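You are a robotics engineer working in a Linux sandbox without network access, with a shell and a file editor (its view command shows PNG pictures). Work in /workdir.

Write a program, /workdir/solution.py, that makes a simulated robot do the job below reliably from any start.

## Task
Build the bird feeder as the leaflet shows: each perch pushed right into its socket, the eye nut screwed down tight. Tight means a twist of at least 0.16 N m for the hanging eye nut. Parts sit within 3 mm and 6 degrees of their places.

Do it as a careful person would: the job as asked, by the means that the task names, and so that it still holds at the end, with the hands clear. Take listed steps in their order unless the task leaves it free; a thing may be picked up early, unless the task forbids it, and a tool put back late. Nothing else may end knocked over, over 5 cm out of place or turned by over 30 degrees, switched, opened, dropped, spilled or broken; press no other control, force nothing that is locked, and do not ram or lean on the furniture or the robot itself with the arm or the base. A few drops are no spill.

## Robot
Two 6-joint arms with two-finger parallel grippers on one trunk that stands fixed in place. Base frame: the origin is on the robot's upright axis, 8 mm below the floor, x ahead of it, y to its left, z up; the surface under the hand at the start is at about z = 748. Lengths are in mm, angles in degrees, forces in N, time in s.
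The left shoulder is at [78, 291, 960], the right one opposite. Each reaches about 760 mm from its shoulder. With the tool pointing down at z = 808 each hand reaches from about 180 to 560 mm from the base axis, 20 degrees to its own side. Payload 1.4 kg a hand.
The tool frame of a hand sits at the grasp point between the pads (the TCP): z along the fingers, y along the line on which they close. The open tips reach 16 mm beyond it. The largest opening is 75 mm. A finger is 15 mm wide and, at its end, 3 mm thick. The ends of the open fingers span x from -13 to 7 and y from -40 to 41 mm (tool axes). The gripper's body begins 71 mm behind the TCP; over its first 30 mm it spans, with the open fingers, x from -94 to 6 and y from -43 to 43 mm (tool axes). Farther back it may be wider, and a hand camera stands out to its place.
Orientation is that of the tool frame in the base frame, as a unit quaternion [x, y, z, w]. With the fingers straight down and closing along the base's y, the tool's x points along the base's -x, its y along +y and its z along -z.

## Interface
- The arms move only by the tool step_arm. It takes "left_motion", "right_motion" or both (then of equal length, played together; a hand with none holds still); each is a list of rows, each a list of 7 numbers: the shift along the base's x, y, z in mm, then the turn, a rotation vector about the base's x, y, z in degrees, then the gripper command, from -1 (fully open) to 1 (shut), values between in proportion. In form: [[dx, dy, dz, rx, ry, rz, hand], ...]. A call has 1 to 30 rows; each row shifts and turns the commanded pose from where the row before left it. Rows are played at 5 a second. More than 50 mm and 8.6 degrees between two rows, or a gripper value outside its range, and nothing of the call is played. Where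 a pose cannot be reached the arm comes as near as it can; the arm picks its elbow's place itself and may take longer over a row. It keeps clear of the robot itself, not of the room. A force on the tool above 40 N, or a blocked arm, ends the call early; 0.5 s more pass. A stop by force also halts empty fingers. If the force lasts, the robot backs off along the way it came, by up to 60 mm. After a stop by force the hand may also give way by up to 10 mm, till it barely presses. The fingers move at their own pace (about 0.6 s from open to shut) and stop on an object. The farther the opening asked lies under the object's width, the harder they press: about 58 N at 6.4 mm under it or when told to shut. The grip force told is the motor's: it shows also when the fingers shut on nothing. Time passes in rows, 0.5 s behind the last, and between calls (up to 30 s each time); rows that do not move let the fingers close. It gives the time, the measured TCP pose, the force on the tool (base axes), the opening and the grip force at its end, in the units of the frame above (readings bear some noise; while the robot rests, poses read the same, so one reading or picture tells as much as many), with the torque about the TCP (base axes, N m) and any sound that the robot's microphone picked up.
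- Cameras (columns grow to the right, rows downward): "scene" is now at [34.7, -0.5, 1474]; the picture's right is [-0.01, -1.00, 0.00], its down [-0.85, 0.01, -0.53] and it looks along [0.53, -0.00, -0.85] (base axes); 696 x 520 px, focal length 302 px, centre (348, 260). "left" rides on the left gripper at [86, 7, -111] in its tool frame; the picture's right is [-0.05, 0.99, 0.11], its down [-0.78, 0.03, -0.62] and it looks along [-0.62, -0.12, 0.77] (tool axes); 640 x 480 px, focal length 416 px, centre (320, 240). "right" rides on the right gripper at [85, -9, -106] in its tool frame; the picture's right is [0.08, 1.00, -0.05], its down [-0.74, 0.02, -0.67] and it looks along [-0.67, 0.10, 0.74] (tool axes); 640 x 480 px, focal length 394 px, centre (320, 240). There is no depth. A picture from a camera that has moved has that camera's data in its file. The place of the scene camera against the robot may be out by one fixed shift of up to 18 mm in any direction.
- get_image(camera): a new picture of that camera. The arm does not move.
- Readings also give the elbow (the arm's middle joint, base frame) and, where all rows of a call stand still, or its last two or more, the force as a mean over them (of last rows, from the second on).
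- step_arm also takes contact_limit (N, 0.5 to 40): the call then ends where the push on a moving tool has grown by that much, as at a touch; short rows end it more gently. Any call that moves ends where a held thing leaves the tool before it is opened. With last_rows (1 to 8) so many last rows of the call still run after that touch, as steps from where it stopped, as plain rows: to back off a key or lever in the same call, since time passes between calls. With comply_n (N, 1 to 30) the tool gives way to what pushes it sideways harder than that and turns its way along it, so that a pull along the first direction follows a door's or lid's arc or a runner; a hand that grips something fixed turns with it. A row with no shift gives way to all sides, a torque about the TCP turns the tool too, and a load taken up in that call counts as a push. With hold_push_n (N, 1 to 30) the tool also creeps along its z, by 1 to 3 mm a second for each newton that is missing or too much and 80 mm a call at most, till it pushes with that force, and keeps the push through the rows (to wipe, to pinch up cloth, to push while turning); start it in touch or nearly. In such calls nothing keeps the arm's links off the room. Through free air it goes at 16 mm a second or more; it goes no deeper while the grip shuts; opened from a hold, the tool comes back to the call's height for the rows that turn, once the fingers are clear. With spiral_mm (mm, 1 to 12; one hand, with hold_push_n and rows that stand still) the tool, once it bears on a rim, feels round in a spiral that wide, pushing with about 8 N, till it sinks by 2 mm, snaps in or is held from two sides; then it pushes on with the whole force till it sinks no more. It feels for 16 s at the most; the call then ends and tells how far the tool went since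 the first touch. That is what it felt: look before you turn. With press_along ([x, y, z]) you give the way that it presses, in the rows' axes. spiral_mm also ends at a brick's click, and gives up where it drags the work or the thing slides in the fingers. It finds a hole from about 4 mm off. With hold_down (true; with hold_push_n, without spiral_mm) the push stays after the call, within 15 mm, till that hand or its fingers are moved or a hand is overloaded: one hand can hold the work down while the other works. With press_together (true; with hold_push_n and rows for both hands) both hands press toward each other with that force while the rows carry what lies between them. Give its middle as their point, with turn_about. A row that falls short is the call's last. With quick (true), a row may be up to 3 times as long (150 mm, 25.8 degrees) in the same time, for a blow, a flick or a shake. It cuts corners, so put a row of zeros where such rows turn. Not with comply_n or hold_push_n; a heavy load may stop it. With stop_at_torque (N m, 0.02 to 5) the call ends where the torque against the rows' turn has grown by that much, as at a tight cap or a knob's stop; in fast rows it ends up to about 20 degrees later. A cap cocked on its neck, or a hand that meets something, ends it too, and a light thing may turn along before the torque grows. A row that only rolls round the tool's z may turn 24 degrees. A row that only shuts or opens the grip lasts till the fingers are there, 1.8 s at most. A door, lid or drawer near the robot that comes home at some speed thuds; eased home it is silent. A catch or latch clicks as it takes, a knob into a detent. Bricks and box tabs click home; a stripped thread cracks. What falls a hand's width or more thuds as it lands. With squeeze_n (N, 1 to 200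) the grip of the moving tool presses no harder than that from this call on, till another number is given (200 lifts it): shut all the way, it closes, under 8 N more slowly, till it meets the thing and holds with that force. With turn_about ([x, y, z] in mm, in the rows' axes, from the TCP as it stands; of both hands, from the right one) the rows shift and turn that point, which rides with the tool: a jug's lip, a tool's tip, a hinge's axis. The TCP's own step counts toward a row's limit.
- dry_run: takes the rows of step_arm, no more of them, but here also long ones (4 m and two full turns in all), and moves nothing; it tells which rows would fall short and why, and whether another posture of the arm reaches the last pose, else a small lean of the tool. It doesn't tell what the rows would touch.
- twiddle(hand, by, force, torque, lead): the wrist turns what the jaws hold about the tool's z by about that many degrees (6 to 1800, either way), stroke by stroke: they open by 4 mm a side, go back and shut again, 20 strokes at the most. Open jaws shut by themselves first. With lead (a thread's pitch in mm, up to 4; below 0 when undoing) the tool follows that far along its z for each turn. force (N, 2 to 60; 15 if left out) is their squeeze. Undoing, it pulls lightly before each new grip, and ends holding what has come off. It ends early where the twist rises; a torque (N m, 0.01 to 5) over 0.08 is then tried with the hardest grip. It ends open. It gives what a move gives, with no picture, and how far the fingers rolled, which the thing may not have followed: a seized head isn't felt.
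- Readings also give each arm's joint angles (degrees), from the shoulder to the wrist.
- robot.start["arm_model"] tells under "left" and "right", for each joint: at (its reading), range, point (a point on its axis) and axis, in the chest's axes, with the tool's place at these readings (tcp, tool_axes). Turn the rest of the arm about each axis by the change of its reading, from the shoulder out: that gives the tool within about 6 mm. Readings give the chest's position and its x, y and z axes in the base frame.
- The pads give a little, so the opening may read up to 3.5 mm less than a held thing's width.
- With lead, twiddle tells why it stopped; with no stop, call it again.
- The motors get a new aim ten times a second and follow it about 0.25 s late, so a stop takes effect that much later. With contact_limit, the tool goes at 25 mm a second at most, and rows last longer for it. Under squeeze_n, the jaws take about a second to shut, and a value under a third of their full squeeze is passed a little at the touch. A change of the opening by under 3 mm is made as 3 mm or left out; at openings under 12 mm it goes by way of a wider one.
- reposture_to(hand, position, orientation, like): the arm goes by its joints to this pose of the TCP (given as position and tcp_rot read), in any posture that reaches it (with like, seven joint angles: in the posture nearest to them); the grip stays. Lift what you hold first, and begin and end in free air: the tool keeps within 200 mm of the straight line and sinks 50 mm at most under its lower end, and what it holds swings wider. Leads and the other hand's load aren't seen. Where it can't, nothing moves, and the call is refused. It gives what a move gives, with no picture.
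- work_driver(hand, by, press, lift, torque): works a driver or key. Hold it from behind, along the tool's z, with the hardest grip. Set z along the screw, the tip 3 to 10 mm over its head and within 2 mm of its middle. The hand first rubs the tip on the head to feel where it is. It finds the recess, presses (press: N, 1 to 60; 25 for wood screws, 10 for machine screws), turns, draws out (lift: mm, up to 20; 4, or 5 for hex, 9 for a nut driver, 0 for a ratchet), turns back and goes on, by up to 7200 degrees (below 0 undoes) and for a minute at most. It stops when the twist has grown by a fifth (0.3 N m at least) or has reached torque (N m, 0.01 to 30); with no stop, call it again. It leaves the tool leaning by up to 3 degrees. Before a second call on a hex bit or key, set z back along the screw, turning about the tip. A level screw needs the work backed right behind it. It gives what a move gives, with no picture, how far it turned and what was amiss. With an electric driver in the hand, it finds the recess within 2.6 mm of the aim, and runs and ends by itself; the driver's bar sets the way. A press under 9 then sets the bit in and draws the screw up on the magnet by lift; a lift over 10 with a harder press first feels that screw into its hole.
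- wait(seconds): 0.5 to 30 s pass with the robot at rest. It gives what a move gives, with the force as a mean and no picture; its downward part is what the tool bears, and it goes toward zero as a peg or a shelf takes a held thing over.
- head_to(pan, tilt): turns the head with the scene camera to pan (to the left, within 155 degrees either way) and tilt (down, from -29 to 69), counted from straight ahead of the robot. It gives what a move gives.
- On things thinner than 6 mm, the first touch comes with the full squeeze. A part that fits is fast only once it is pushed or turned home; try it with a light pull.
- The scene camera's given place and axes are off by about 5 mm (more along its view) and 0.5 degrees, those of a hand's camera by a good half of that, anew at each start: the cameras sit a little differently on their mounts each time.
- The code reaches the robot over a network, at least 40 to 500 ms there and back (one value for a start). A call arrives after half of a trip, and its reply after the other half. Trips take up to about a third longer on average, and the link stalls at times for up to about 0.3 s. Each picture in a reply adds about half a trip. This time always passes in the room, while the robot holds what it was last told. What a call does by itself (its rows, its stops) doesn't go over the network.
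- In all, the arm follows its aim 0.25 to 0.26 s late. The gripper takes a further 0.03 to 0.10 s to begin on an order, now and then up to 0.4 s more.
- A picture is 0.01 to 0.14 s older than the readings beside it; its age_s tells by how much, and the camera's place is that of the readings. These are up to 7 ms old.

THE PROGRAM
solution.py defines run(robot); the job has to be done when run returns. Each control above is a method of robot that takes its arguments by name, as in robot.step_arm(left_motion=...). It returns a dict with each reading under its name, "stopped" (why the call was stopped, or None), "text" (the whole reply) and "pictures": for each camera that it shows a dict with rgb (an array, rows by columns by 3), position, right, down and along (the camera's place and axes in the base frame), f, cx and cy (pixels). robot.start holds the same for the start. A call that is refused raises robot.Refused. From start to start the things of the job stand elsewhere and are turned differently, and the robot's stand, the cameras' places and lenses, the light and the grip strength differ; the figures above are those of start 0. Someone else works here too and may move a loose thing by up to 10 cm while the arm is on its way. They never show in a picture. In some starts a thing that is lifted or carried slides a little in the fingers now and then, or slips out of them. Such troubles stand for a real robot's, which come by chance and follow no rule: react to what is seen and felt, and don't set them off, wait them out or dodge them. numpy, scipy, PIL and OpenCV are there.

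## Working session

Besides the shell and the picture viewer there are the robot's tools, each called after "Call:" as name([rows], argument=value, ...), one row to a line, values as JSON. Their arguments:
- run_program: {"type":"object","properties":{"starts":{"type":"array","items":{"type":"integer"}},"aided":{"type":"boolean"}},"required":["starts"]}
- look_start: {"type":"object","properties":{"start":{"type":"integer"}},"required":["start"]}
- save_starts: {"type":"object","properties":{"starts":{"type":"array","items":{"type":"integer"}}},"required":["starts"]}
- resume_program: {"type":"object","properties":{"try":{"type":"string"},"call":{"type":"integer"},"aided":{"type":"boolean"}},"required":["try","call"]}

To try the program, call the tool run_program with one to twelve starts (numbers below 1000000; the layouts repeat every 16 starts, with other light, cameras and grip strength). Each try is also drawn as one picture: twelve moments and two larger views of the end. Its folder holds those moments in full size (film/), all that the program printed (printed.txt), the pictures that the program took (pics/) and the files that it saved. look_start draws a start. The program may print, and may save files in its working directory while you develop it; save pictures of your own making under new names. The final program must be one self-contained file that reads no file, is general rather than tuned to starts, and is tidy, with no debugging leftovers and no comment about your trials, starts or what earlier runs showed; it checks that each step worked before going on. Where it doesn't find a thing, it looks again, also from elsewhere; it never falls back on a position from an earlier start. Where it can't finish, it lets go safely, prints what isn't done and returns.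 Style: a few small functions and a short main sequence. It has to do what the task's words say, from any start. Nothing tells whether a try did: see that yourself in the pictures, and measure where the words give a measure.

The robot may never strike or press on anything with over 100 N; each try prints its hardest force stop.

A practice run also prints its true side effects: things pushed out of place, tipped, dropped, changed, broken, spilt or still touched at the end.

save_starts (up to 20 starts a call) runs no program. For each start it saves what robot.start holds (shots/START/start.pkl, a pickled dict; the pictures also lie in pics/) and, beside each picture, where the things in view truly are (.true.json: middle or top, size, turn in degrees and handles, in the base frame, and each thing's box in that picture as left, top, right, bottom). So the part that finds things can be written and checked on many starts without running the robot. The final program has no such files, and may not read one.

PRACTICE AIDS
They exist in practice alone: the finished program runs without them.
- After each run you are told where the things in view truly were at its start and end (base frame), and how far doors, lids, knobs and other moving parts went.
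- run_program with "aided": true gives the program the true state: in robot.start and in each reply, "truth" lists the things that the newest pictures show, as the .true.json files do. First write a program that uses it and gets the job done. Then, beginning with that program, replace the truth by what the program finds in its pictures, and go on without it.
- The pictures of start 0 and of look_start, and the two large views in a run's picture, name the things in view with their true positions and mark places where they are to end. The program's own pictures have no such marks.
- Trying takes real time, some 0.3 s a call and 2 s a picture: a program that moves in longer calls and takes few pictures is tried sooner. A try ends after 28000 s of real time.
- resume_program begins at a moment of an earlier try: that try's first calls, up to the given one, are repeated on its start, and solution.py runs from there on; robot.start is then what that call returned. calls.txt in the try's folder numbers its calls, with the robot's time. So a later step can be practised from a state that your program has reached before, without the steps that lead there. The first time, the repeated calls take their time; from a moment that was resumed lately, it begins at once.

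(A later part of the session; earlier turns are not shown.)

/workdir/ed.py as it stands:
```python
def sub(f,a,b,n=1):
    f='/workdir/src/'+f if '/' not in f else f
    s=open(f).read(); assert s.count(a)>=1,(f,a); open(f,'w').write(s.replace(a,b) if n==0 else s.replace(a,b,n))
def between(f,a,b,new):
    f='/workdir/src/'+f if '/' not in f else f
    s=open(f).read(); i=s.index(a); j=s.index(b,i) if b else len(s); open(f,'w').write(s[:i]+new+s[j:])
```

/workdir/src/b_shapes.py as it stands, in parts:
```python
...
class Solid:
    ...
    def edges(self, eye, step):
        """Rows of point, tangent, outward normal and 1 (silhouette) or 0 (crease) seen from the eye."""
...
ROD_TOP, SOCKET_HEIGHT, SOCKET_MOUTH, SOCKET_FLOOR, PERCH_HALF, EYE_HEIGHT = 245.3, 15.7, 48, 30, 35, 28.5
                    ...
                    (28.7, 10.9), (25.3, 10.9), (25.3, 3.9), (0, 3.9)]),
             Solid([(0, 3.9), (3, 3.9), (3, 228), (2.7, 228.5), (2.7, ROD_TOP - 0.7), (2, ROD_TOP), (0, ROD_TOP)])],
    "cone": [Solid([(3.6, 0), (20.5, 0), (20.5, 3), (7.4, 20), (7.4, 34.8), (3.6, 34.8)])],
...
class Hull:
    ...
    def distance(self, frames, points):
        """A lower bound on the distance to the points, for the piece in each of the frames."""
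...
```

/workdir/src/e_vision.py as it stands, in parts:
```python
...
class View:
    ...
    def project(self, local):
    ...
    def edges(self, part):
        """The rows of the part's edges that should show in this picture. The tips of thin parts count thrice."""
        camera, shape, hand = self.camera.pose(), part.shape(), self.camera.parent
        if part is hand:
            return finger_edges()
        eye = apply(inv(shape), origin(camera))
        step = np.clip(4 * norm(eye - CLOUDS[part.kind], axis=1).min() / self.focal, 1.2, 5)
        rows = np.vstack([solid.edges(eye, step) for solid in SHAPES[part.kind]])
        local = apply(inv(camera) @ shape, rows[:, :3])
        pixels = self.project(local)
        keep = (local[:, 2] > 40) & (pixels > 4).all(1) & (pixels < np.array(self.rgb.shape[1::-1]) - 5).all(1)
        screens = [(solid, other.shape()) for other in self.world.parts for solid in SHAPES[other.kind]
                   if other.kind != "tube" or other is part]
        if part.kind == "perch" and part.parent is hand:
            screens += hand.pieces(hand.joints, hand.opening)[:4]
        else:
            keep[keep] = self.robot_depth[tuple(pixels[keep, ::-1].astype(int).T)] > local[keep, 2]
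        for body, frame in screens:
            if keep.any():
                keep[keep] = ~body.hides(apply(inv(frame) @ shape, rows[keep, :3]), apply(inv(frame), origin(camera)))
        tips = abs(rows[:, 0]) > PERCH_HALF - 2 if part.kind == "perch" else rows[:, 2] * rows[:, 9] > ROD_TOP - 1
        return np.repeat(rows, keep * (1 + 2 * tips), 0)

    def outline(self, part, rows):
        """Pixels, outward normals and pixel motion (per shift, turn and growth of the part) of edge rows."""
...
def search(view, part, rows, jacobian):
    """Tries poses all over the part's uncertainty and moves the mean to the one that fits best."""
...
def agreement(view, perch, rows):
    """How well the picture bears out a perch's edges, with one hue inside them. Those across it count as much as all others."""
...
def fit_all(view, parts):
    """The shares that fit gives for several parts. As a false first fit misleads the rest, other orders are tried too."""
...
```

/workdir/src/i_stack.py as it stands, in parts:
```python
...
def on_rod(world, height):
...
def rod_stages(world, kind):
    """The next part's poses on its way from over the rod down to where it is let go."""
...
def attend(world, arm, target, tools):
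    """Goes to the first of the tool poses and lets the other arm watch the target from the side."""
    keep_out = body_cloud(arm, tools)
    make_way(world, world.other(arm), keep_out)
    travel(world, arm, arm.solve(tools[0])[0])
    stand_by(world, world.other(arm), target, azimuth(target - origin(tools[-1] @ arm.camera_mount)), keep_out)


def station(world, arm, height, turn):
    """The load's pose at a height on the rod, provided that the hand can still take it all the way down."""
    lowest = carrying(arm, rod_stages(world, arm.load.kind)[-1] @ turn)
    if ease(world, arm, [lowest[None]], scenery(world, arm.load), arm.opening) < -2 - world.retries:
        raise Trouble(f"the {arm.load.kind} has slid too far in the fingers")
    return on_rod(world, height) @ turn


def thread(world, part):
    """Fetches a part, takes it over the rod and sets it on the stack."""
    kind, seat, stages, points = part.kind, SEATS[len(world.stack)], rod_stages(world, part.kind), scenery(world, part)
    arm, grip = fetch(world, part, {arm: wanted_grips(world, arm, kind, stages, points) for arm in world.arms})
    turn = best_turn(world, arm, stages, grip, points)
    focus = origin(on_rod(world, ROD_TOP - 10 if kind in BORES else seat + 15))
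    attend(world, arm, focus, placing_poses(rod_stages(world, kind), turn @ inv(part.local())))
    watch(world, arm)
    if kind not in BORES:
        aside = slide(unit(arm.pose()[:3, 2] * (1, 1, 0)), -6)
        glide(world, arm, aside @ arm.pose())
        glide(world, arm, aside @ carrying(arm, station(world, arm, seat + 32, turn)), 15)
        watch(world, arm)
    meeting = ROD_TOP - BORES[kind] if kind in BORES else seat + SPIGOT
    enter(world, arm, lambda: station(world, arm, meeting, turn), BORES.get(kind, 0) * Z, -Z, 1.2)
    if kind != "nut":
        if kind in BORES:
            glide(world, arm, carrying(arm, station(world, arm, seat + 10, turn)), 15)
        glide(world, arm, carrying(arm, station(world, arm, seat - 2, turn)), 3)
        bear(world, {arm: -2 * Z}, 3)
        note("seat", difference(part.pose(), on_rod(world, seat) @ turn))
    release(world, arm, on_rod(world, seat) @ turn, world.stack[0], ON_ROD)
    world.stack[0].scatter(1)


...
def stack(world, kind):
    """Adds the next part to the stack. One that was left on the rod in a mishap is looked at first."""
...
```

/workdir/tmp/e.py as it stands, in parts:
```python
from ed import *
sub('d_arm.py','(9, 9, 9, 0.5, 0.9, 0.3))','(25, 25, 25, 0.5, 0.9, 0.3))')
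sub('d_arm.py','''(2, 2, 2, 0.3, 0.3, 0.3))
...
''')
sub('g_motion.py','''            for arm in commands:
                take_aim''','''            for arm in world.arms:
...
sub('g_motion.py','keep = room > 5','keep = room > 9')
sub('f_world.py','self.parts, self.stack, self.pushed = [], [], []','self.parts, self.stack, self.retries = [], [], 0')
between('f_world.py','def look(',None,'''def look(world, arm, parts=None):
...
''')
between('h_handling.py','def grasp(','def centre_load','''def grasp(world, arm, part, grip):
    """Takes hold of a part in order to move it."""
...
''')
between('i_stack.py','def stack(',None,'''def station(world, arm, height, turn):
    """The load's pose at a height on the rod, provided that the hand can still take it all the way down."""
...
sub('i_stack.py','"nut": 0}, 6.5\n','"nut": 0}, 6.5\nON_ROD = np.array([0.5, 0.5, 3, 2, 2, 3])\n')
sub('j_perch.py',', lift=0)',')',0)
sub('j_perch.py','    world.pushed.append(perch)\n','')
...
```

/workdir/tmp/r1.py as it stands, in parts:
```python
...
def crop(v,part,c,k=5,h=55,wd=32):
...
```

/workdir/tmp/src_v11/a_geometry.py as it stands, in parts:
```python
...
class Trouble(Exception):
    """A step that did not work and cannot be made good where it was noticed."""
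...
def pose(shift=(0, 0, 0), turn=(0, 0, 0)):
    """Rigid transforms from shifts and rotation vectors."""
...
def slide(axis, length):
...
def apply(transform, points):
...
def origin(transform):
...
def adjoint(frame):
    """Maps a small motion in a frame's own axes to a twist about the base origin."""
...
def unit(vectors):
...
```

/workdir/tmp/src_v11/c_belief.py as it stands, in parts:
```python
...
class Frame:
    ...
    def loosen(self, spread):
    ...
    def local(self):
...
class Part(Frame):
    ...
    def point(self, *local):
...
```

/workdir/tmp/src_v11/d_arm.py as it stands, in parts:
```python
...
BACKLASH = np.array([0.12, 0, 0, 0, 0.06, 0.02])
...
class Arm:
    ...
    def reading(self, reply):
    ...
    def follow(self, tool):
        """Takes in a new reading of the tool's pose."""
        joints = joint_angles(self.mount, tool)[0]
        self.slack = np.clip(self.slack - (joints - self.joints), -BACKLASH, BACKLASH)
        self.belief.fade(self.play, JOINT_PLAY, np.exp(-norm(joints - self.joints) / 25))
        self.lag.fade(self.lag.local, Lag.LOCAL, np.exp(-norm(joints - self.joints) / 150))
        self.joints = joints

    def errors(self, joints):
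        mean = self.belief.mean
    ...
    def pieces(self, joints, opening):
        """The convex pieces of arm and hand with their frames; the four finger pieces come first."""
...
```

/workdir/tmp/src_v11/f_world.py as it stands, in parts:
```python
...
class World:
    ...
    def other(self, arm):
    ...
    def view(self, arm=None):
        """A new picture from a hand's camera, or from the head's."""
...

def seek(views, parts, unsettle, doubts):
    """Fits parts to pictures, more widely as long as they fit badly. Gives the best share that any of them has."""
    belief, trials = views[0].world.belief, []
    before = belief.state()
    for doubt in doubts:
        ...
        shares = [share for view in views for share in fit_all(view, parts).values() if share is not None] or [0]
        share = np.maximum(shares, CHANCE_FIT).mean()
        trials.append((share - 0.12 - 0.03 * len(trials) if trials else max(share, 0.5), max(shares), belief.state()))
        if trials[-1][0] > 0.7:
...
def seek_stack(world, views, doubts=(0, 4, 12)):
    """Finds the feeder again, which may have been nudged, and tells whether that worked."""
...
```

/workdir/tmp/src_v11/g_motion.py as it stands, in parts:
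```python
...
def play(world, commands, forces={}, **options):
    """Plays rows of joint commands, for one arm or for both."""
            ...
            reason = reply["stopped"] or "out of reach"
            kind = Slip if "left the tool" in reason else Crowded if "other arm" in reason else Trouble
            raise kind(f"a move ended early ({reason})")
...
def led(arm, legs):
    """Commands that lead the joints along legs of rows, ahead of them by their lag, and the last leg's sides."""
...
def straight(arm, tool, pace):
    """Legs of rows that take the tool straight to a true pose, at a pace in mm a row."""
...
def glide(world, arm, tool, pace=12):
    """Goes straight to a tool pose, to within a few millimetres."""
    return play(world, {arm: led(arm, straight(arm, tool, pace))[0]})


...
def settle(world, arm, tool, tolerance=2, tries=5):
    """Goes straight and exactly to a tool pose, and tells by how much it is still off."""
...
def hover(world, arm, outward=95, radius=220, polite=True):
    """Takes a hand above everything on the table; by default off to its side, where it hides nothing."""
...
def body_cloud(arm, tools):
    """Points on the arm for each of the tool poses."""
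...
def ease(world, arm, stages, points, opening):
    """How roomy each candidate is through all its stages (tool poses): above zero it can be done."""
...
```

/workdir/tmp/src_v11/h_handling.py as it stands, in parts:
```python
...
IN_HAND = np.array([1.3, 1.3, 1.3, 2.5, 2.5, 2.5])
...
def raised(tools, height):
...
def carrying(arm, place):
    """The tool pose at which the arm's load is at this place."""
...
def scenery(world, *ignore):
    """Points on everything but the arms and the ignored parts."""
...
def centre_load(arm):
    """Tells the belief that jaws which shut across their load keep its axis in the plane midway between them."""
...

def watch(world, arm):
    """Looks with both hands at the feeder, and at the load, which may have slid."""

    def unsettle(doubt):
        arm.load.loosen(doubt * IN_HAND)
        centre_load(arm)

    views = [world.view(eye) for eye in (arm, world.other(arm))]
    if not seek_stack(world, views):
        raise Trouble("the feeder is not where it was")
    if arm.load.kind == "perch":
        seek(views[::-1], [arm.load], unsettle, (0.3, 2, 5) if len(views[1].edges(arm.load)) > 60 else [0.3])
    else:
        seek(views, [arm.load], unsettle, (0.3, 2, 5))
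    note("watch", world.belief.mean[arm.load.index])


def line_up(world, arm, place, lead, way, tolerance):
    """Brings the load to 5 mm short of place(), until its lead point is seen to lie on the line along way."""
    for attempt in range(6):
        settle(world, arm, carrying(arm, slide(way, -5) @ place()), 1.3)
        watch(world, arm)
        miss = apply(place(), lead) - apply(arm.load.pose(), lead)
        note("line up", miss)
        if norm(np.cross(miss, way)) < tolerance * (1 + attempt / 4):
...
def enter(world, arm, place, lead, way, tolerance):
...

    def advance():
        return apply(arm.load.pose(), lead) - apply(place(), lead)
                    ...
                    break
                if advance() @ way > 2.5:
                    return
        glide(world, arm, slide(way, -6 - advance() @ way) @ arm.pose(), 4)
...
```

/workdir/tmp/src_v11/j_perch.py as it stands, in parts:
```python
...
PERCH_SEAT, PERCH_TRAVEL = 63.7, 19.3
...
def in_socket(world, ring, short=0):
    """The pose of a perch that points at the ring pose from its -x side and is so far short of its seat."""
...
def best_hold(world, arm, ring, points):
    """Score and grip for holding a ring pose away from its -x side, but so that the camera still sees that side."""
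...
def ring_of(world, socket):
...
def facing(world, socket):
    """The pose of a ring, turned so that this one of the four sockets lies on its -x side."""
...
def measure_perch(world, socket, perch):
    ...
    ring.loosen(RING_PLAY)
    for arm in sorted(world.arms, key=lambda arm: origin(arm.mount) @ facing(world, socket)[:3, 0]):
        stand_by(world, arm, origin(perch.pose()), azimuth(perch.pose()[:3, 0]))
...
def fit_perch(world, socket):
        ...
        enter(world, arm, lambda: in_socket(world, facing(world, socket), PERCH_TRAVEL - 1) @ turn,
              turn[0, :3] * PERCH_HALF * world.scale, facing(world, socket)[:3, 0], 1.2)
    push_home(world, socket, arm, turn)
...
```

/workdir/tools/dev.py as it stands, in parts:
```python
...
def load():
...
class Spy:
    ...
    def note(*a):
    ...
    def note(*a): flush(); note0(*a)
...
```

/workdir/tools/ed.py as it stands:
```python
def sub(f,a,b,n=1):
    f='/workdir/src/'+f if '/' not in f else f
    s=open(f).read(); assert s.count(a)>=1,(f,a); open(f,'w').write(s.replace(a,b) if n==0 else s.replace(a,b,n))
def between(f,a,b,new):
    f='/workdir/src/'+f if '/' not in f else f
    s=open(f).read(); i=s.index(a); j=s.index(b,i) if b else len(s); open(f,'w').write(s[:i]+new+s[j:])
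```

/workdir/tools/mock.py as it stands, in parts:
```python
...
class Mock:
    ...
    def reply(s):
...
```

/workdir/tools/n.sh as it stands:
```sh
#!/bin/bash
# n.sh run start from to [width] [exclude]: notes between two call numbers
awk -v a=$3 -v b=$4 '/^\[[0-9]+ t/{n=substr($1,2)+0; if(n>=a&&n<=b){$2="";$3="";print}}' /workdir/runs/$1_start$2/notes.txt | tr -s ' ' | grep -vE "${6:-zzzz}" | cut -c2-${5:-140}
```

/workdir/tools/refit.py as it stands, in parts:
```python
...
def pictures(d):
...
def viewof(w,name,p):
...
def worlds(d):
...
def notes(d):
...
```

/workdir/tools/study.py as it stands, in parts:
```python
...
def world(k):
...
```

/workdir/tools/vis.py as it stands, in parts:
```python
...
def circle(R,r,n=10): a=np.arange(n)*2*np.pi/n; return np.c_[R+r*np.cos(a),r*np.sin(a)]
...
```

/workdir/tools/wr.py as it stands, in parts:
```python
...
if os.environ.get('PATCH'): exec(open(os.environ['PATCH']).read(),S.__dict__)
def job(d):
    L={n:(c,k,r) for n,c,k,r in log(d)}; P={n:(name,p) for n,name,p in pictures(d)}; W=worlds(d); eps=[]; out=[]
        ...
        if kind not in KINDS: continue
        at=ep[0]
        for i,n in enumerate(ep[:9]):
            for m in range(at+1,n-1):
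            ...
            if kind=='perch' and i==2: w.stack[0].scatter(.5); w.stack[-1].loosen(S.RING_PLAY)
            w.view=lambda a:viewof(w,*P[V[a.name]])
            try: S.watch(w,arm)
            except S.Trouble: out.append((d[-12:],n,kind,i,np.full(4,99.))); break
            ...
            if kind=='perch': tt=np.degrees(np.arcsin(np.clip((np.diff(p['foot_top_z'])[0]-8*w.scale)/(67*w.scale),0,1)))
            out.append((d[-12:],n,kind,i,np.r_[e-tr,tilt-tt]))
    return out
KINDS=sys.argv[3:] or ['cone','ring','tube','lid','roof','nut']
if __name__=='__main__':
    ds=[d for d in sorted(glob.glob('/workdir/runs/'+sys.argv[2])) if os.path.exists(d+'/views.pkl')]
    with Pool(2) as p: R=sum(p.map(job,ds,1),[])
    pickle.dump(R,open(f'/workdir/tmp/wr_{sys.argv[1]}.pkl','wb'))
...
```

```bash
cd /workdir && export OMP_NUM_THREADS=1 PYTHONPATH=$PYTHONPATH:/workdir; python - <<'E'
from ed import *
sub('./tools/wr.py','''            w.view=lambda a:viewof(w,*P[V[a.name]])
''','''            vs={a:viewof(w,*P[V[a.name]]) for a in (arm,w.other(arm))}; w.view=vs.get
            cs=[v.project(S.apply(S.inv(v.camera.pose()),arm.load.point(0,0,0) if kind=='perch' else w.stack[0].point(0,0,S.ROD_TOP-8))) for v in vs.values()]
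            show=arm.load if kind=='perch' else w.stack[0]
            pre=[v.outline(show,v.edges(show))[0] for v in vs.values()]; txt=[]; S.note=lambda *a:txt.append(a)
''')
sub('./tools/wr.py','''np.r_[e-tr,tilt-tt]))
''','''np.r_[e-tr,tilt-tt]))
            if (abs(out[-1][4])>(3,3,3,5)).any() and not shown:
                shown=True; im=np.vstack([crop(v,show,c,q,*([2,82,48] if kind=='perch' else [])) for v,c,q in zip(vs.values(),cs,pre)])
                for j,t in enumerate([d[-12:].replace('_start','_'),f'{n} #{i} {kind}',str(out[-1][4].round(0))]+[str(a[2]) for a in txt if a[0]=='seek']): cv2.putText(im,t,(2,330+14*j),0,.45,(255,0,255),1)
                cv2.imwrite(f'/workdir/tmp/wr/{d[-12:].strip("/")}_{n}.png',im[...,::-1])
''')
sub('./tools/wr.py','at=ep[0]\n','at=ep[0]; shown=False\n')
sub('./tools/wr.py','def job(d):','''def crop(v,part,c,pre,k=3,h=55,wd=32):
    im=cv2.resize(cv2.getRectSubPix(v.rgb,(2*wd,2*h),(float(c[0]),float(c[1]))),None,fx=k,fy=k,interpolation=cv2.INTER_CUBIC)
    for px,col in (pre,(255,0,0)),(v.outline(part,v.edges(part))[0],(0,255,255)):
        for u in px: cv2.circle(im,tuple(np.rint((u-c+(wd,h))*k-.5).astype(int)),1,col,-1)
    return im[::-1,::-1].copy()
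def job(d):''')
sub('./tools/wr.py','    with Pool(2)','''    os.system('rm -rf /workdir/tmp/wr; mkdir /workdir/tmp/wr')
    with Pool(2)''')
sub('./tools/wr.py','    bad={}\n','''    ims=[cv2.imread(f) for f in sorted(glob.glob('/workdir/tmp/wr/*.png'))]; print(len(ims),'episodes')
    if ims: cv2.imwrite('/workdir/tmp/m.png',np.hstack(ims[-9:]))
    bad={}
''')
E
python tools/wr.py c '0[34][1469]_*' cone
```

```text
cone 166 lat med 0.66 p90 1.73 >3: 9 | z med -0.32 abs p90 3.04 >3: 17 | tilt p90 0.7 >5: 0
7 episodes
034_18 cone 49:6 57:5 60:5; 039_59 cone 46:4; 041_71 cone 45:4; 044_121 cone 52:6 62:5
```

View /workdir/tmp/m.png

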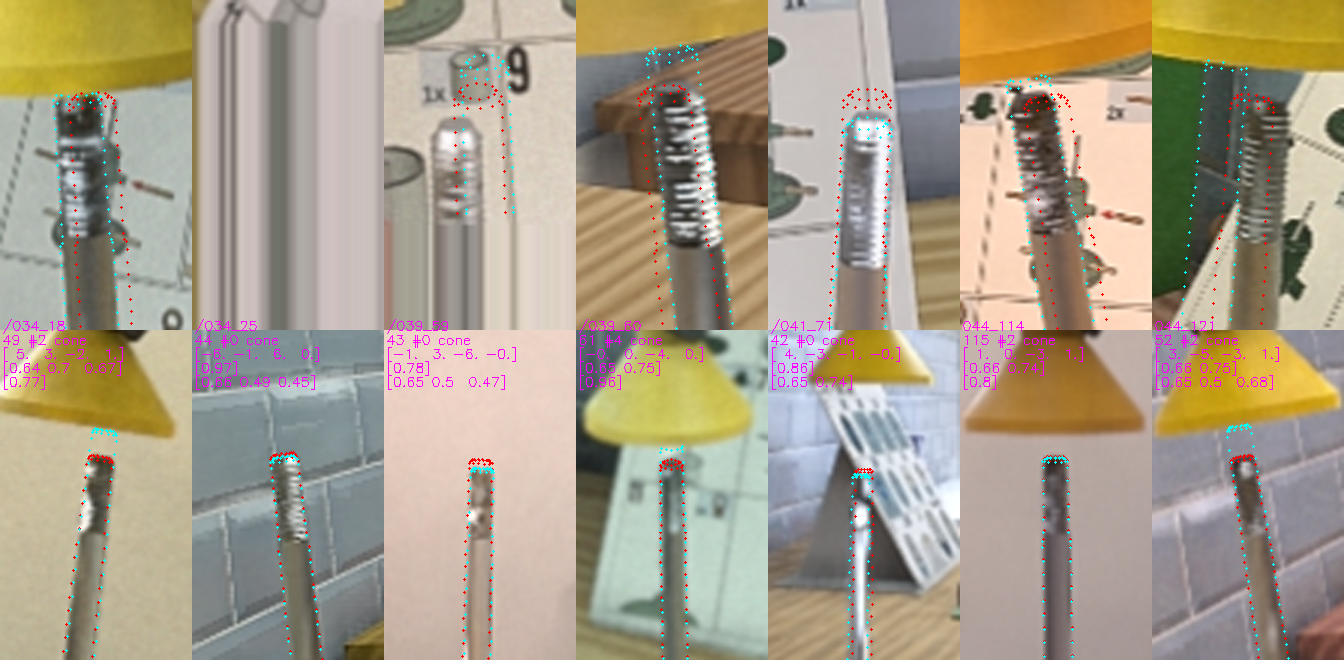

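```bash
cd /workdir && export OMP_NUM_THREADS=1 PYTHONPATH=$PYTHONPATH:/workdir; sed -n 1,38p src/c_belief.py; python - <<'E'
from ed import *
sub('d_arm.py','''        self.slack = np.clip(self.slack - (joints - self.joints), -BACKLASH, BACKLASH)
''','''        slack = np.clip(self.slack - (joints - self.joints), -BACKLASH, BACKLASH)
        self.belief.cov[self.play, self.play] += np.square(0.6 * (slack - self.slack))
''')
sub('d_arm.py','''        self.joints = joints

''','''        self.joints, self.slack = joints, slack

''')
E
python tools/wr.py d '0[34][1469]_*' cone lid
```

```text
# ---------------------------------------------------------------- the estimate

class Belief:
    """Mean and covariance of everything that is uncertain."""

    def __init__(self, size=158):
        self.mean, self.cov, self.used = np.zeros(size), np.zeros((size, size)), 0

    def add(self, spread):
        index = np.arange(self.used, self.used + len(spread))
        self.used += len(spread)
        self.fade(index, spread, 0)
        return index

    def fade(self, index, spread, keep):
        """Lets entries drift toward zero with the given spread; keep = 0 forgets them wholly."""
        self.mean[index] *= keep
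        self.cov[index] *= keep
        self.cov[:, index] *= keep
        self.cov[index, index] += (1 - keep ** 2) * np.square(spread)

    def state(self):
        return self.mean.copy(), self.cov.copy()

    def restore(self, state):
        self.mean, self.cov = (entries.copy() for entries in state)

    def gain(self, jacobian, information):
        spread = jacobian @ self.cov @ jacobian.T
        return self.cov @ jacobian.T @ inv(np.eye(len(spread)) + information @ spread)

    def tighten(self, jacobian, information):
        self.cov -= self.gain(jacobian, information) @ information @ jacobian @ self.cov
        self.cov = (self.cov + self.cov.T) / 2

    def observe(self, jacobian, misfit, noise):
        information = np.diag(1 / np.square(noise))
        self.mean = self.mean + self.gain(jacobian, information) @ information @ misfit
cone 166 lat med 0.62 p90 1.42 >3: 2 | z med -0.05 abs p90 1.86 >3: 11 | tilt p90 0.7 >5: 0
lid 109 lat med 0.49 p90 1.13 >3: 0 | z med 0.48 abs p90 1.42 >3: 0 | tilt p90 0.6 >5: 0
7 episodes
041_71 cone 45:4
```

View /workdir/tmp/m.png

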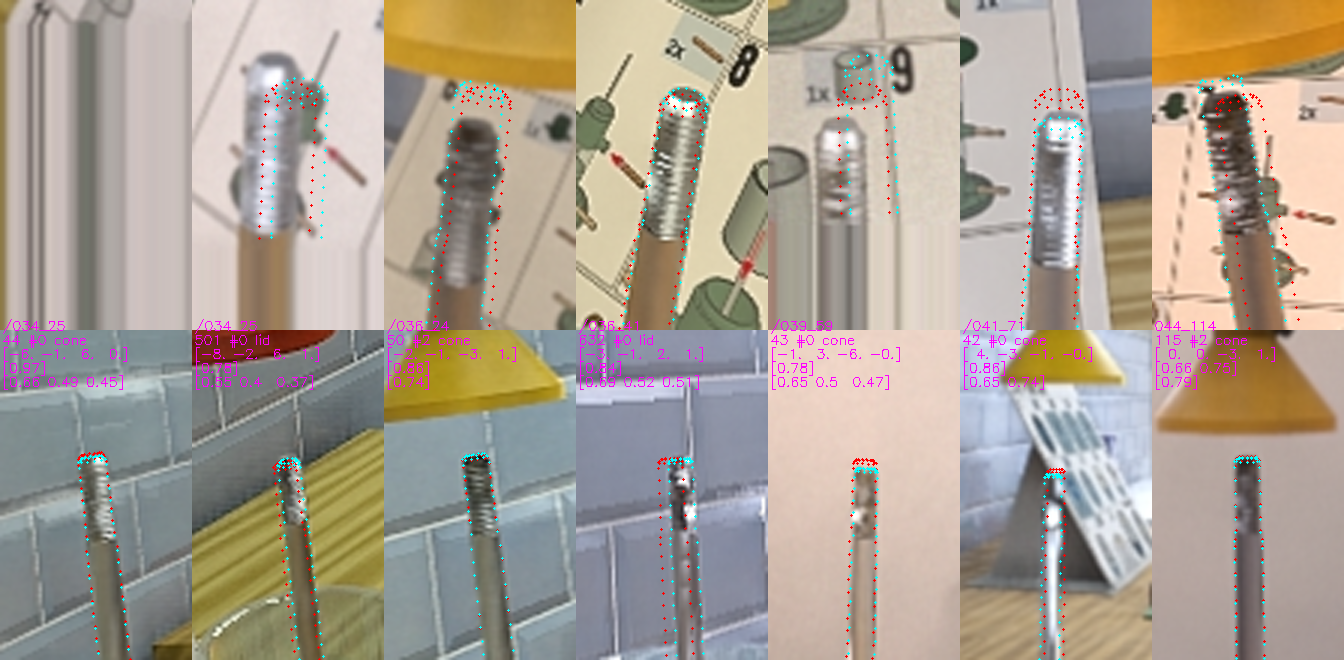

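```bash
cd /workdir && export OMP_NUM_THREADS=1 PYTHONPATH=$PYTHONPATH:/workdir; cat > tmp/s4.py <<'E'
import sys; sys.path.insert(0,'/workdir/tools')
from refit import *
import re
v=lambda t:np.array(re.search(r'\[(.*)\]',t)[1].split(),float)
E=[];B={};G=[];NUT=[]
for d in sorted(glob.glob('/workdir/runs/0[34][1469]_*')):
    if not os.path.exists(d+'/views.pkl'): continue
    for n,t in notes(d):
        if t.startswith('STEP'): step=t[5:]
        if t.startswith('settle'): e=S.norm(v(t)[:3])
        if t.startswith('line up'):
            E.append(e)
            if e>3.5: B.setdefault((d[-12:],step),[]).append(round(e))
        if t.startswith('seat'): G.append(S.norm(v(t)[:3]))
        if t.startswith('entered') and step=='eye nut': NUT.append(float(t.split()[1]))
print(len(E),np.percentile(E,[50,90,97])); print({k:x[:8] for k,x in B.items()}); print(np.sort(G)[-12:]); print(np.sort(NUT).round(1).tolist())
L={n:(c,k,r) for n,c,k,r in log('/workdir/runs/044_start114')}
w=worlds('/workdir/runs/044_start114')(75)
for a in w.arms: a.follow(a.reading(L[76][2]))
names='f f f f palm palm2 boom lens wrist fore upper'.split(); a,b=w.arms
print(sorted((round(float(h.distance(f[None],S.apply(g,k.cloud))[0])),n,m) for n,(h,f) in zip(names,a.pieces(a.joints,a.opening)) for m,(k,g) in zip(names,b.pieces(b.joints,b.opening)))[:6])
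print(a.joints,b.joints,S.origin(a.pose()),S.origin(b.pose()), S.origin(a.camera.pose()),S.origin(b.camera.pose())); print(L[76][2]['left_position'],L[76][2]['right_position'])
E
python tmp/s4.py; tools/n.sh 044 114 56 76 130 "look|seek|watch|settle"
```

```text
927 [1.09 2.12 3.71]
{('/034_start17', 'lower ring'): [6, 8, 9, 8, 8, 8, 8], ('/034_start19', 'second perch'): [4], ('/034_start25', 'lid'): [5], ('/036_start28', 'lower tube'): [4], ('/036_start29', 'cone'): [4], ('/036_start41', 'cone'): [4], ('/036_start41', 'first perch'): [5], ('/039_start53', 'first perch'): [4], ('/039_start59', 'lower tube'): [4], ('/039_start60', 'cone'): [4], ('/041_start76', 'lower tube'): [4, 4], ('044_start114', 'first perch'): [14, 14, 12, 12, 11, 11, 11, 12]}
[  3.66   3.81   3.89   4.12   4.24   4.26   4.75   5.17   5.37   6.5    7.59 256.67]
[2.7, 3.3, 3.4, 3.6, 3.6, 3.6, 3.7, 3.8, 3.8, 3.9, 3.9, 4.0, 4.0, 4.0, 4.1, 4.2, 4.2, 4.3, 4.3, 4.6, 5.0, 5.2, 5.2, 5.2, 5.3, 5.3, 5.9, 5.9, 6.5, 6.8, 6.8, 7.1, 7.4, 7.6, 8.6]
[(23, 'wrist', 'f'), (36, 'wrist', 'f'), (60, 'boom', 'boom'), (60, 'boom', 'f'), (60, 'boom', 'f'), (60, 'boom', 'f')]
[-38.66  27.   100.09  21.41 -51.69 -51.84] [ 17.66  27.15  72.69  45.46 -55.67 -53.79] [492.64 112.81 903.67] [ 498.33  -41.95 1029.03] [364.26  52.6  895.4 ] [ 502.5  -175.58 1008.18]
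[483.5, 101.0, 906.9] [484.6, -41.6, 1035.3]
59 grip cone 13.3 [-0.96 -0.21 -0.98 -0.12 0.12 -0. ]
61 stand by 90.0 300 5 0.47
69 line up [-0.3 -0.64 -4.13]
70 thrust 1.67
71 pressed 2.74
73 entered 8.3 [-1.22 -0.51 -8.3 ]
76 STOPPED None ['left hand out of reach, approached as far as the arm can: row 9 (row 9: the arm would meet the other arm; short
```

```bash
cd /workdir && export OMP_NUM_THREADS=1 PYTHONPATH=$PYTHONPATH:/workdir; python - <<'E'
from ed import *
sub('b_shapes.py','(2.7, ROD_TOP - 0.7), (2, ROD_TOP)','(2.7, ROD_TOP - 1.2), (1.7, ROD_TOP)')
sub('e_vision.py','> ROD_TOP - 1\n','> ROD_TOP - 2\n')
sub('g_motion.py','''            kind = Slip if "left the tool" in reason else Crowded if "other arm" in reason else Trouble''','''            kind = Slip if "left the tool" in reason else Crowded if "other arm" in reason + reply["text"] else Trouble''')
sub('g_motion.py','''    """Goes straight to a tool pose, to within a few millimetres."""
    return play(world, {arm: led(arm, straight(arm, tool, pace))[0]})
''','''    """Goes straight to a tool pose, to within a few millimetres. An idle arm that proves to be in the way is parked."""
    if world.other(arm).grip:
        with suppress(Crowded):
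            return play(world, {arm: led(arm, straight(arm, tool, pace))[0]})
        hover(world, world.other(arm), polite=False)
    return play(world, {arm: led(arm, straight(arm, tool, pace))[0]})
''')
sub('i_stack.py','''    keep_out = body_cloud(arm, tools)
''','''    body = body_cloud(arm, tools)
    keep_out = np.vstack([body, body - 20 * unit(origin(arm.mount) * Y)])
''')
sub('i_stack.py','''def thread(world, part):''','''def sink(world, arm, tool):
    """Takes the load down the rod bit by bit, as long as the hand follows."""
    drop = origin(arm.pose())[2] - origin(tool)[2]
    for goal in raised(tool, np.linspace(drop, 0, int(abs(drop) / 35) + 2)[1:]):
        glide(world, arm, goal, 15)
        note("sink", origin(goal) - origin(arm.pose()))
        if norm(origin(goal) - origin(arm.pose())) > 12:
            raise Trouble(f"the {arm.load.kind} is caught on the rod")


def thread(world, part):''')
sub('i_stack.py','''        glide(world, arm, aside @ carrying(arm, station(world, arm, seat + 32, turn)), 15)''','''        sink(world, arm, aside @ carrying(arm, station(world, arm, seat + 32, turn)))''')
sub('i_stack.py','''            glide(world, arm, carrying(arm, station(world, arm, seat + 10, turn)), 15)''','''            sink(world, arm, carrying(arm, station(world, arm, seat + 10, turn)))''')
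sub('i_stack.py','''BORES.get(kind, 0) * Z, -Z, 1.2)''','''BORES.get(kind, 0) * Z, -Z, 6 * (meeting > seat + 20))''')
sub('j_perch.py','''facing(world, socket)[:3, 0], 1.2)''','''facing(world, socket)[:3, 0])''')
between('h_handling.py','def line_up(','    def advance():','''def line_up(world, arm, place, lead, way):
    """Brings the load to 5 mm short of place(), until its lead point is seen to lie on the line along way."""
    for attempt in range(6):
        if settle(world, arm, carrying(arm, slide(way, -5) @ place()), 1.3) > 7:
            raise Trouble(f"the {arm.name} hand is held back")
        watch(world, arm)
        miss = apply(place(), lead) - apply(arm.load.pose(), lead)
        note("line up", miss)
        if norm(np.cross(miss, way)) < 1.2 + 0.3 * attempt:
            break


def enter(world, arm, place, lead, way, proof=0):
    """Feels the load, lead point first, into an opening that it meets at place(), and as a proof so much deeper."""

''')
sub('h_handling.py','line_up(world, arm, place, lead, way, tolerance)','line_up(world, arm, place, lead, way)')
sub('h_handling.py','''                if advance() @ way > 2.5:
''','''                if proof:
                    glide(world, arm, carrying(arm, slide(way, 7 + proof) @ place()), 4)
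                    note("proof", advance() @ way)
                if advance() @ way > 2.5 + proof:
''')
E
sed -n '/^def line_up/,/^def enter/p' src/h_handling.py | tail -4; grep -n -A4 "^def enter" src/h_handling.py; time python tools/wr.py p '0[34][1469]_*' perch
```

```text
            break


def enter(world, arm, place, lead, way, proof=0):
309:def enter(world, arm, place, lead, way, proof=0):
310-    """Feels the load, lead point first, into an opening that it meets at place(), and as a proof so much deeper."""
311-
312-    def advance():
313-        return apply(arm.load.pose(), lead) - apply(place(), lead)
perch 703 lat med 1.28 p90 2.73 >3: 50 | z med -0.34 abs p90 1.11 >3: 14 | tilt p90 2.6 >5: 5
20 episodes
034_16 perch 115:4; 036_20 perch 173:7 178:7 185:7; 036_27 perch 523:4 526:4 532:4; 036_28 perch 183:10 187:10 190:10; 036_30 perch 316:4 320:5 328:5; 041_66 perch 349:9 354:15 357:8; 044_113 perch 276:8 284:8 288:7; 044_114 perch 270:4 278:4 299:4
real	7m54.094s
user	15m24.847s
sys	0m2.113s
```

View /workdir/tmp/m.png

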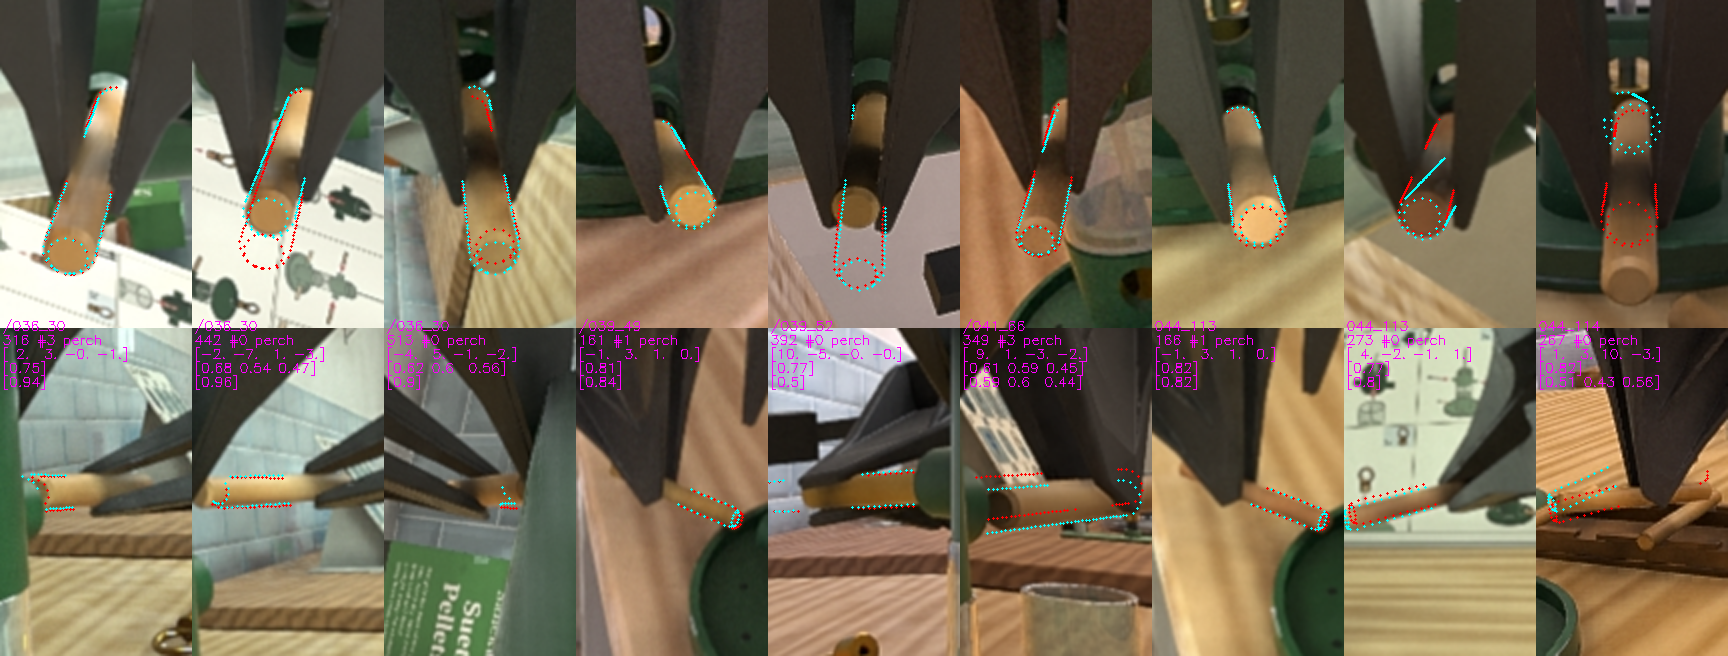

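```bash
cd /workdir && export OMP_NUM_THREADS=1 PYTHONPATH=$PYTHONPATH:/workdir; cat > tmp/s5.py <<'E'
import sys; sys.path.insert(0,'/workdir/tools')
from refit import *
import re
E=[];F=[]
for d in sorted(glob.glob('/workdir/runs/04[14]_*')):
    W=worlds(d); P={n:(name,p) for n,name,p in pictures(d)}; k=0
    for n,t in notes(d):
        if t.startswith('PERCH '): socket=int(t.split()[1])
        if t.startswith('FETCH'): k=0; kind=t.split()[1]
        if t.startswith('watch'):
            k+=1
            if k==2 and kind=='perch':
                w=W(n); w.retries=0; arm=[a for a in w.arms if a.load][0]; ring=S.ring_of(w,socket); R=S.facing(w,socket)
                pts=S.scenery(w,ring,arm.load); sc,hold=S.best_hold(w,w.other(arm),R,pts)
                crowd=np.vstack([pts,S.body_cloud(w.other(arm),[R@hold]),S.apply(R,np.vstack([S.CLOUDS['ring'],S.MOUTH_GUARD])*w.scale)])
                place=S.in_socket(w,R); local=S.inv(place)@arm.load.pose(); turn=max(S.TURNS['perch'],key=lambda t:(t*local).sum())
                E.append([S.ease(w,arm,[S.carrying(arm,S.in_socket(w,R,s)@turn)[None]],crowd,arm.opening)[0] for s in (0,30)])
                if min(E[-1])<-1: print(d[-12:],n,np.round(E[-1],1))
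            if d.endswith('121') and n in (252,256):
                w=W(n); arm=[a for a in w.arms if a.load][0]; V={P[m][0]:m for m in (n-1,n)}; w.view=lambda a:viewof(w,*P[V[a.name]]); S.watch(w,arm)
                place=S.rod_stages(w,'tube')[-1]; local=S.inv(place)@arm.load.pose(); turn=max(S.TURNS['tube'],key=lambda t:(t*local).sum())
                print('tube',w.retries,S.ease(w,arm,[S.carrying(arm,place@turn)[None]],S.scenery(w,arm.load),arm.opening))
print(np.percentile(E,[5,25,50],axis=0))
E
python tmp/s5.py
```

```text
/041_start77 116 [-2.2  8.7]
044_start114 270 [-1.2 -2.1]
tube 1 [-1.13]
tube 1 [1.36]
[[ 0.7   5.32]
 [ 3.43 11.56]
 [ 5.54 12.51]]
```

```bash
cd /workdir && export OMP_NUM_THREADS=1 PYTHONPATH=$PYTHONPATH:/workdir; cat > tmp/s6.py <<'E'
import sys; sys.path.insert(0,'/workdir/tools')
from refit import *
for d,n,off in [('044_start114',267,0),('044_start113',163,0),('044_start113',163,20),('044_start113',273,-15),('041_start66',333,0)]:
    d='/workdir/runs/'+d; W=worlds(d); P={n:(name,p) for n,name,p in pictures(d)}
    n=min((m for m,t in notes(d) if t.startswith('watch')),key=lambda m:abs(m-n)); print(d[-12:],n,off)
    for doubt,angle in [(.3,0),(2,0),(5,0),(2,12),(2,-12),(2,24),(2,-24)]:
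      res=[]
      for order in (1,-1):
        w=W(n); arm=[a for a in w.arms if a.load][0]; V={P[m][0]:m for m in (n-1,n)}; views=[viewof(w,*P[V[a.name]]) for a in (arm,w.other(arm))]; p=arm.load
        S.seek_stack(w,views)
        w.belief.mean[p.index]+=(angle+off)*S.inv(S.adjoint(p.local()))@S.adjoint(S.slide(S.Z,10))[:,4]
        p.loosen(doubt*S.IN_HAND); S.centre_load(arm)
        sh=[S.fit_all(v,[p])[p] or 0 for v in views[::order]][::order]
        res.append('%s %s tilt %3.0f'%(np.round(sh,2),np.round([S.agreement(v,p,v.edges(p)) if len(v.edges(p)) else 0 for v in views],2),np.degrees(np.arcsin(p.pose()[2,0]))))
      print('  ',doubt,angle,' | '.join(res))
E
python tmp/s6.py
```

```text
044_start114 267 0
   0.3 0 [0.82 0.69] [0.35 0.48] tilt   9 | [0.   0.68] [0.13 0.38] tilt  -7
   2 0 [0.75 0.76] [0.16 0.41] tilt   9 | [0.   0.83] [0.21 0.65] tilt   8
   5 0 [0.63 0.57] [0.28 0.24] tilt   9 | [0.83 0.76] [0.5  0.49] tilt   8
   2 12 [0.65 0.58] [0.26 0.31] tilt  -3 | [0.   0.63] [0.05 0.5 ] tilt -19
   2 -12 [0.96 0.85] [0.24 0.61] tilt   9 | [0.97 0.9 ] [0.76 0.69] tilt   9
   2 24 [0 0] [0.1  0.19] tilt -24 | [0.   0.62] [0.1  0.44] tilt -28
   2 -24 [0.96 0.7 ] [0.28 0.48] tilt   9 | [0.92 0.76] [0.83 0.64] tilt  10
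044_start113 163 0
   0.3 0 [0.94 0.97] [0.8  0.79] tilt  -0 | [0.95 0.95] [0.8  0.79] tilt  -0
   2 0 [0.94 0.97] [0.79 0.78] tilt  -0 | [0.96 0.95] [0.78 0.79] tilt  -0
   5 0 [0.94 0.96] [0.79 0.79] tilt  -0 | [0.95 0.94] [0.78 0.79] tilt  -0
   2 12 [0.95 0.97] [0.79 0.79] tilt  -0 | [0.95 0.95] [0.79 0.78] tilt  -0
   2 -12 [0.95 0.97] [0.78 0.78] tilt  -0 | [0.95 0.95] [0.8  0.78] tilt  -0
   2 24 [0.   0.66] [0.15 0.64] tilt  37 | [0.6  0.64] [0.3 0.6] tilt  41
   2 -24 [0.   0.94] [0.22 0.79] tilt  -1 | [0.95 0.97] [0.79 0.78] tilt  -0
044_start113 163 20
   0.3 0 [0.51 0.  ] [0.4  0.05] tilt  10 | [0.58 0.  ] [0.24 0.11] tilt  25
   2 0 [0.   0.55] [0.18 0.62] tilt  36 | [0 0] [0.14 0.04] tilt  20
   5 0 [0.   0.65] [0.19 0.71] tilt  40 | [0.   0.65] [0.19 0.7 ] tilt  40
   2 12 [0.   0.65] [0.21 0.71] tilt  40 | [0.57 0.65] [0.31 0.23] tilt  37
   2 -12 [0.94 0.97] [0.78 0.78] tilt  -0 | [0.95 0.95] [0.79 0.79] tilt  -0
   2 24 [0.   0.51] [0.21 0.57] tilt  50 | [0.51 0.62] [0.43 0.72] tilt  40
   2 -24 [0.95 0.96] [0.79 0.78] tilt  -0 | [0.95 0.95] [0.79 0.79] tilt  -0
044_start113 273 -15
   0.3 0 [0.74 0.87] [0.3  0.68] tilt   2 | [0.79 0.81] [0.62 0.54] tilt   4
   2 0 [0.82 0.  ] [0.47 0.1 ] tilt  -1 | [0.73 0.81] [0.6  0.63] tilt   3
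   5 0 [0.84 0.  ] [0.5  0.07] tilt  -1 | [0.84 0.86] [0.61 0.43] tilt   3
   2 12 [0.85 0.83] [0.68 0.63] tilt  -0 | [0.72 0.98] [0.38 0.14] tilt  -5
   2 -12 [0.  0.9] [0.08 0.73] tilt   4 | [0.62 0.82] [0.66 0.38] tilt   4
   2 24 [0.87 0.82] [0.69 0.63] tilt  -0 | [0.69 0.98] [0.36 0.16] tilt  -5
   2 -24 [0.   0.86] [0.04 0.67] tilt   6 | [0.76 0.89] [0.62 0.7 ] tilt   3
/041_start66 333 0
   0.3 0 [0.63 0.  ] [0.5  0.06] tilt   4 | [0.87 0.98] [0.74 0.96] tilt   7
   2 0 [0.67 0.  ] [0.63 0.07] tilt   3 | [0.87 0.98] [0.74 0.96] tilt   7
   5 0 [0.56 0.  ] [0.49 0.07] tilt   2 | [0.87 0.94] [0.69 0.96] tilt   7
   2 12 [0.73 0.61] [0.43 0.47] tilt   1 | [0.84 0.97] [0.74 0.96] tilt   7
   2 -12 [0.78 0.  ] [0.41 0.11] tilt   4 | [0.87 0.97] [0.74 0.95] tilt   7
   2 24 [0.   0.65] [0.26 0.47] tilt -24 | [0 0] [0.28 0.11] tilt -23
   2 -24 [0.87 0.97] [0.58 0.97] tilt   7 | [0.87 0.97] [0.73 0.95] tilt   7
```

```bash
cd /workdir && export OMP_NUM_THREADS=1 PYTHONPATH=$PYTHONPATH:/workdir; python - <<'E'
from ed import *
sub('f_world.py','def seek(views, parts, unsettle, doubts):','def seek(views, parts, unsettle, doubts, judge=None):')
sub('f_world.py','''        share = np.maximum(shares, CHANCE_FIT).mean()
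''','''        share = judge() if judge else np.maximum(shares, CHANCE_FIT).mean()
''')
between('h_handling.py','def watch(','def line_up(','''def watch(world, arm):
    """Looks with both hands at the feeder, and at the load, which may have slid or swung in the jaws."""
    load, views = arm.load, [world.view(eye) for eye in (arm, world.other(arm))]

    def unsettle(doubt, swing=0):
        world.belief.mean[load.index] += swing * inv(adjoint(slide(Z, -10) @ load.local()))[:, 4]
        load.loosen(doubt * IN_HAND)
        centre_load(arm)

    def judge():
        edges = {view: view.edges(load) for view in views}
        return 0.13 + np.mean([agreement(view, load, rows) if len(rows) else 0 for view, rows in edges.items()])

    if not seek_stack(world, views):
        raise Trouble("the feeder is not where it was")
    if load.kind != "perch":
        seek(views, [load], unsettle, (0.3, 2, 5))
    else:
        swings = (0, 4, -8, 14, -18, 24) if len(views[1].edges(load)) > 60 else [0]
        seek(views[::-1], [load], lambda swing: unsettle(2.5 if swing else 0.3, swing), swings, judge)
    note("watch", world.belief.mean[arm.load.index])


''')
between('i_stack.py','def station(','def sink(','''def check_room(world, arm, place, points, tolerance):
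    """Makes sure that the hand can still take its load to this place."""
    if ease(world, arm, [carrying(arm, place)[None]], points, arm.opening) < -tolerance - 1.5 * world.retries:
        raise Trouble(f"the {arm.load.kind} has slid too far in the fingers")


def station(world, arm, height, turn):
    """The load's pose at a height on the rod, provided that it can still go all the way down."""
    check_room(world, arm, rod_stages(world, arm.load.kind)[-1] @ turn, scenery(world, arm.load), 1)
    return on_rod(world, height) @ turn


''')
sub('j_perch.py','''    watch(world, arm)
    glide(world, arm, carrying(arm, in_socket(world, facing(world, socket), PERCH_TRAVEL + 12) @ turn), 8)
''','''    watch(world, arm)
    before = in_socket(world, facing(world, socket), PERCH_TRAVEL + 12) @ turn
    check_room(world, arm, before, crowd, 3)
    glide(world, arm, carrying(arm, before), 8)
''')
E
timeout 570 python tools/wr.py q '0[34][1469]_*' perch
```

```text
perch 703 lat med 1.30 p90 2.85 >3: 60 | z med -0.33 abs p90 1.14 >3: 15 | tilt p90 2.6 >5: 7
22 episodes
034_16 perch 115:4; 036_20 perch 173:7 178:7 185:7; 036_27 perch 523:4 526:4 532:4; 036_28 perch 183:11 187:12 190:11; 036_29 perch 134:5 138:4 143:4; 036_30 perch 316:4 320:5 328:5; 041_66 perch 349:10 354:15 357:16; 044_113 perch 276:8 284:8 288:6; 044_114 perch 270:10 278:9 285:10
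```

```bash
cd /workdir && export OMP_NUM_THREADS=1 PYTHONPATH=$PYTHONPATH:/workdir; tools/n.sh 044 121 352 376 150 "seek|scene"; python tools/ov.py 044_start121 356 358 372 374 -k 0,0,1280,960 -s 0.5 -c 2
```

```text
352 look352 left base:.84/4 ring:.61/1 tube:.84/0
352 look352 left base:.84/0 roof:.94/0 ring:.60/0 lid:.93/0 perch:.86/2 perch:.66/5 perch:.96/0 perch:.89/0 nut:.94/4 tube:.85/0
352 found ring 2.02 [550.25 91.13 771.36]
354 RELAY ring 12.67 left [450. 60. 771.19] 18.04 107
357 look356 left base:.89/21 tube:.86/0 perch:.97/6 ring:.93/5
357 settle [ 1.22 1.27 1.16 -0.2 -0.01 0.09]
358 look358 left ring:.22/7! ring:.34/35! ring:.60/15
358 found ring 2.01 [539.94 98.11 770.23]
359 TROUBLE the ring is not where it was
370 RELAY ring 9.54 left [500. 140. 771.26] 14.36 87
373 look372 left base:.98/2 tube:.86/1 perch:.92/20 ring:.82/1
373 settle [ 0.96 1.84 -0.27 -0.01 -0.07 0.25]
374 look374 left ring:.19/9! ring:.27/32! ring:.79/2
375 LAG [ -5.55 2.56 -17.3 0.63 1.66 0.2 ]
376 TROUBLE the left arm is held back
```

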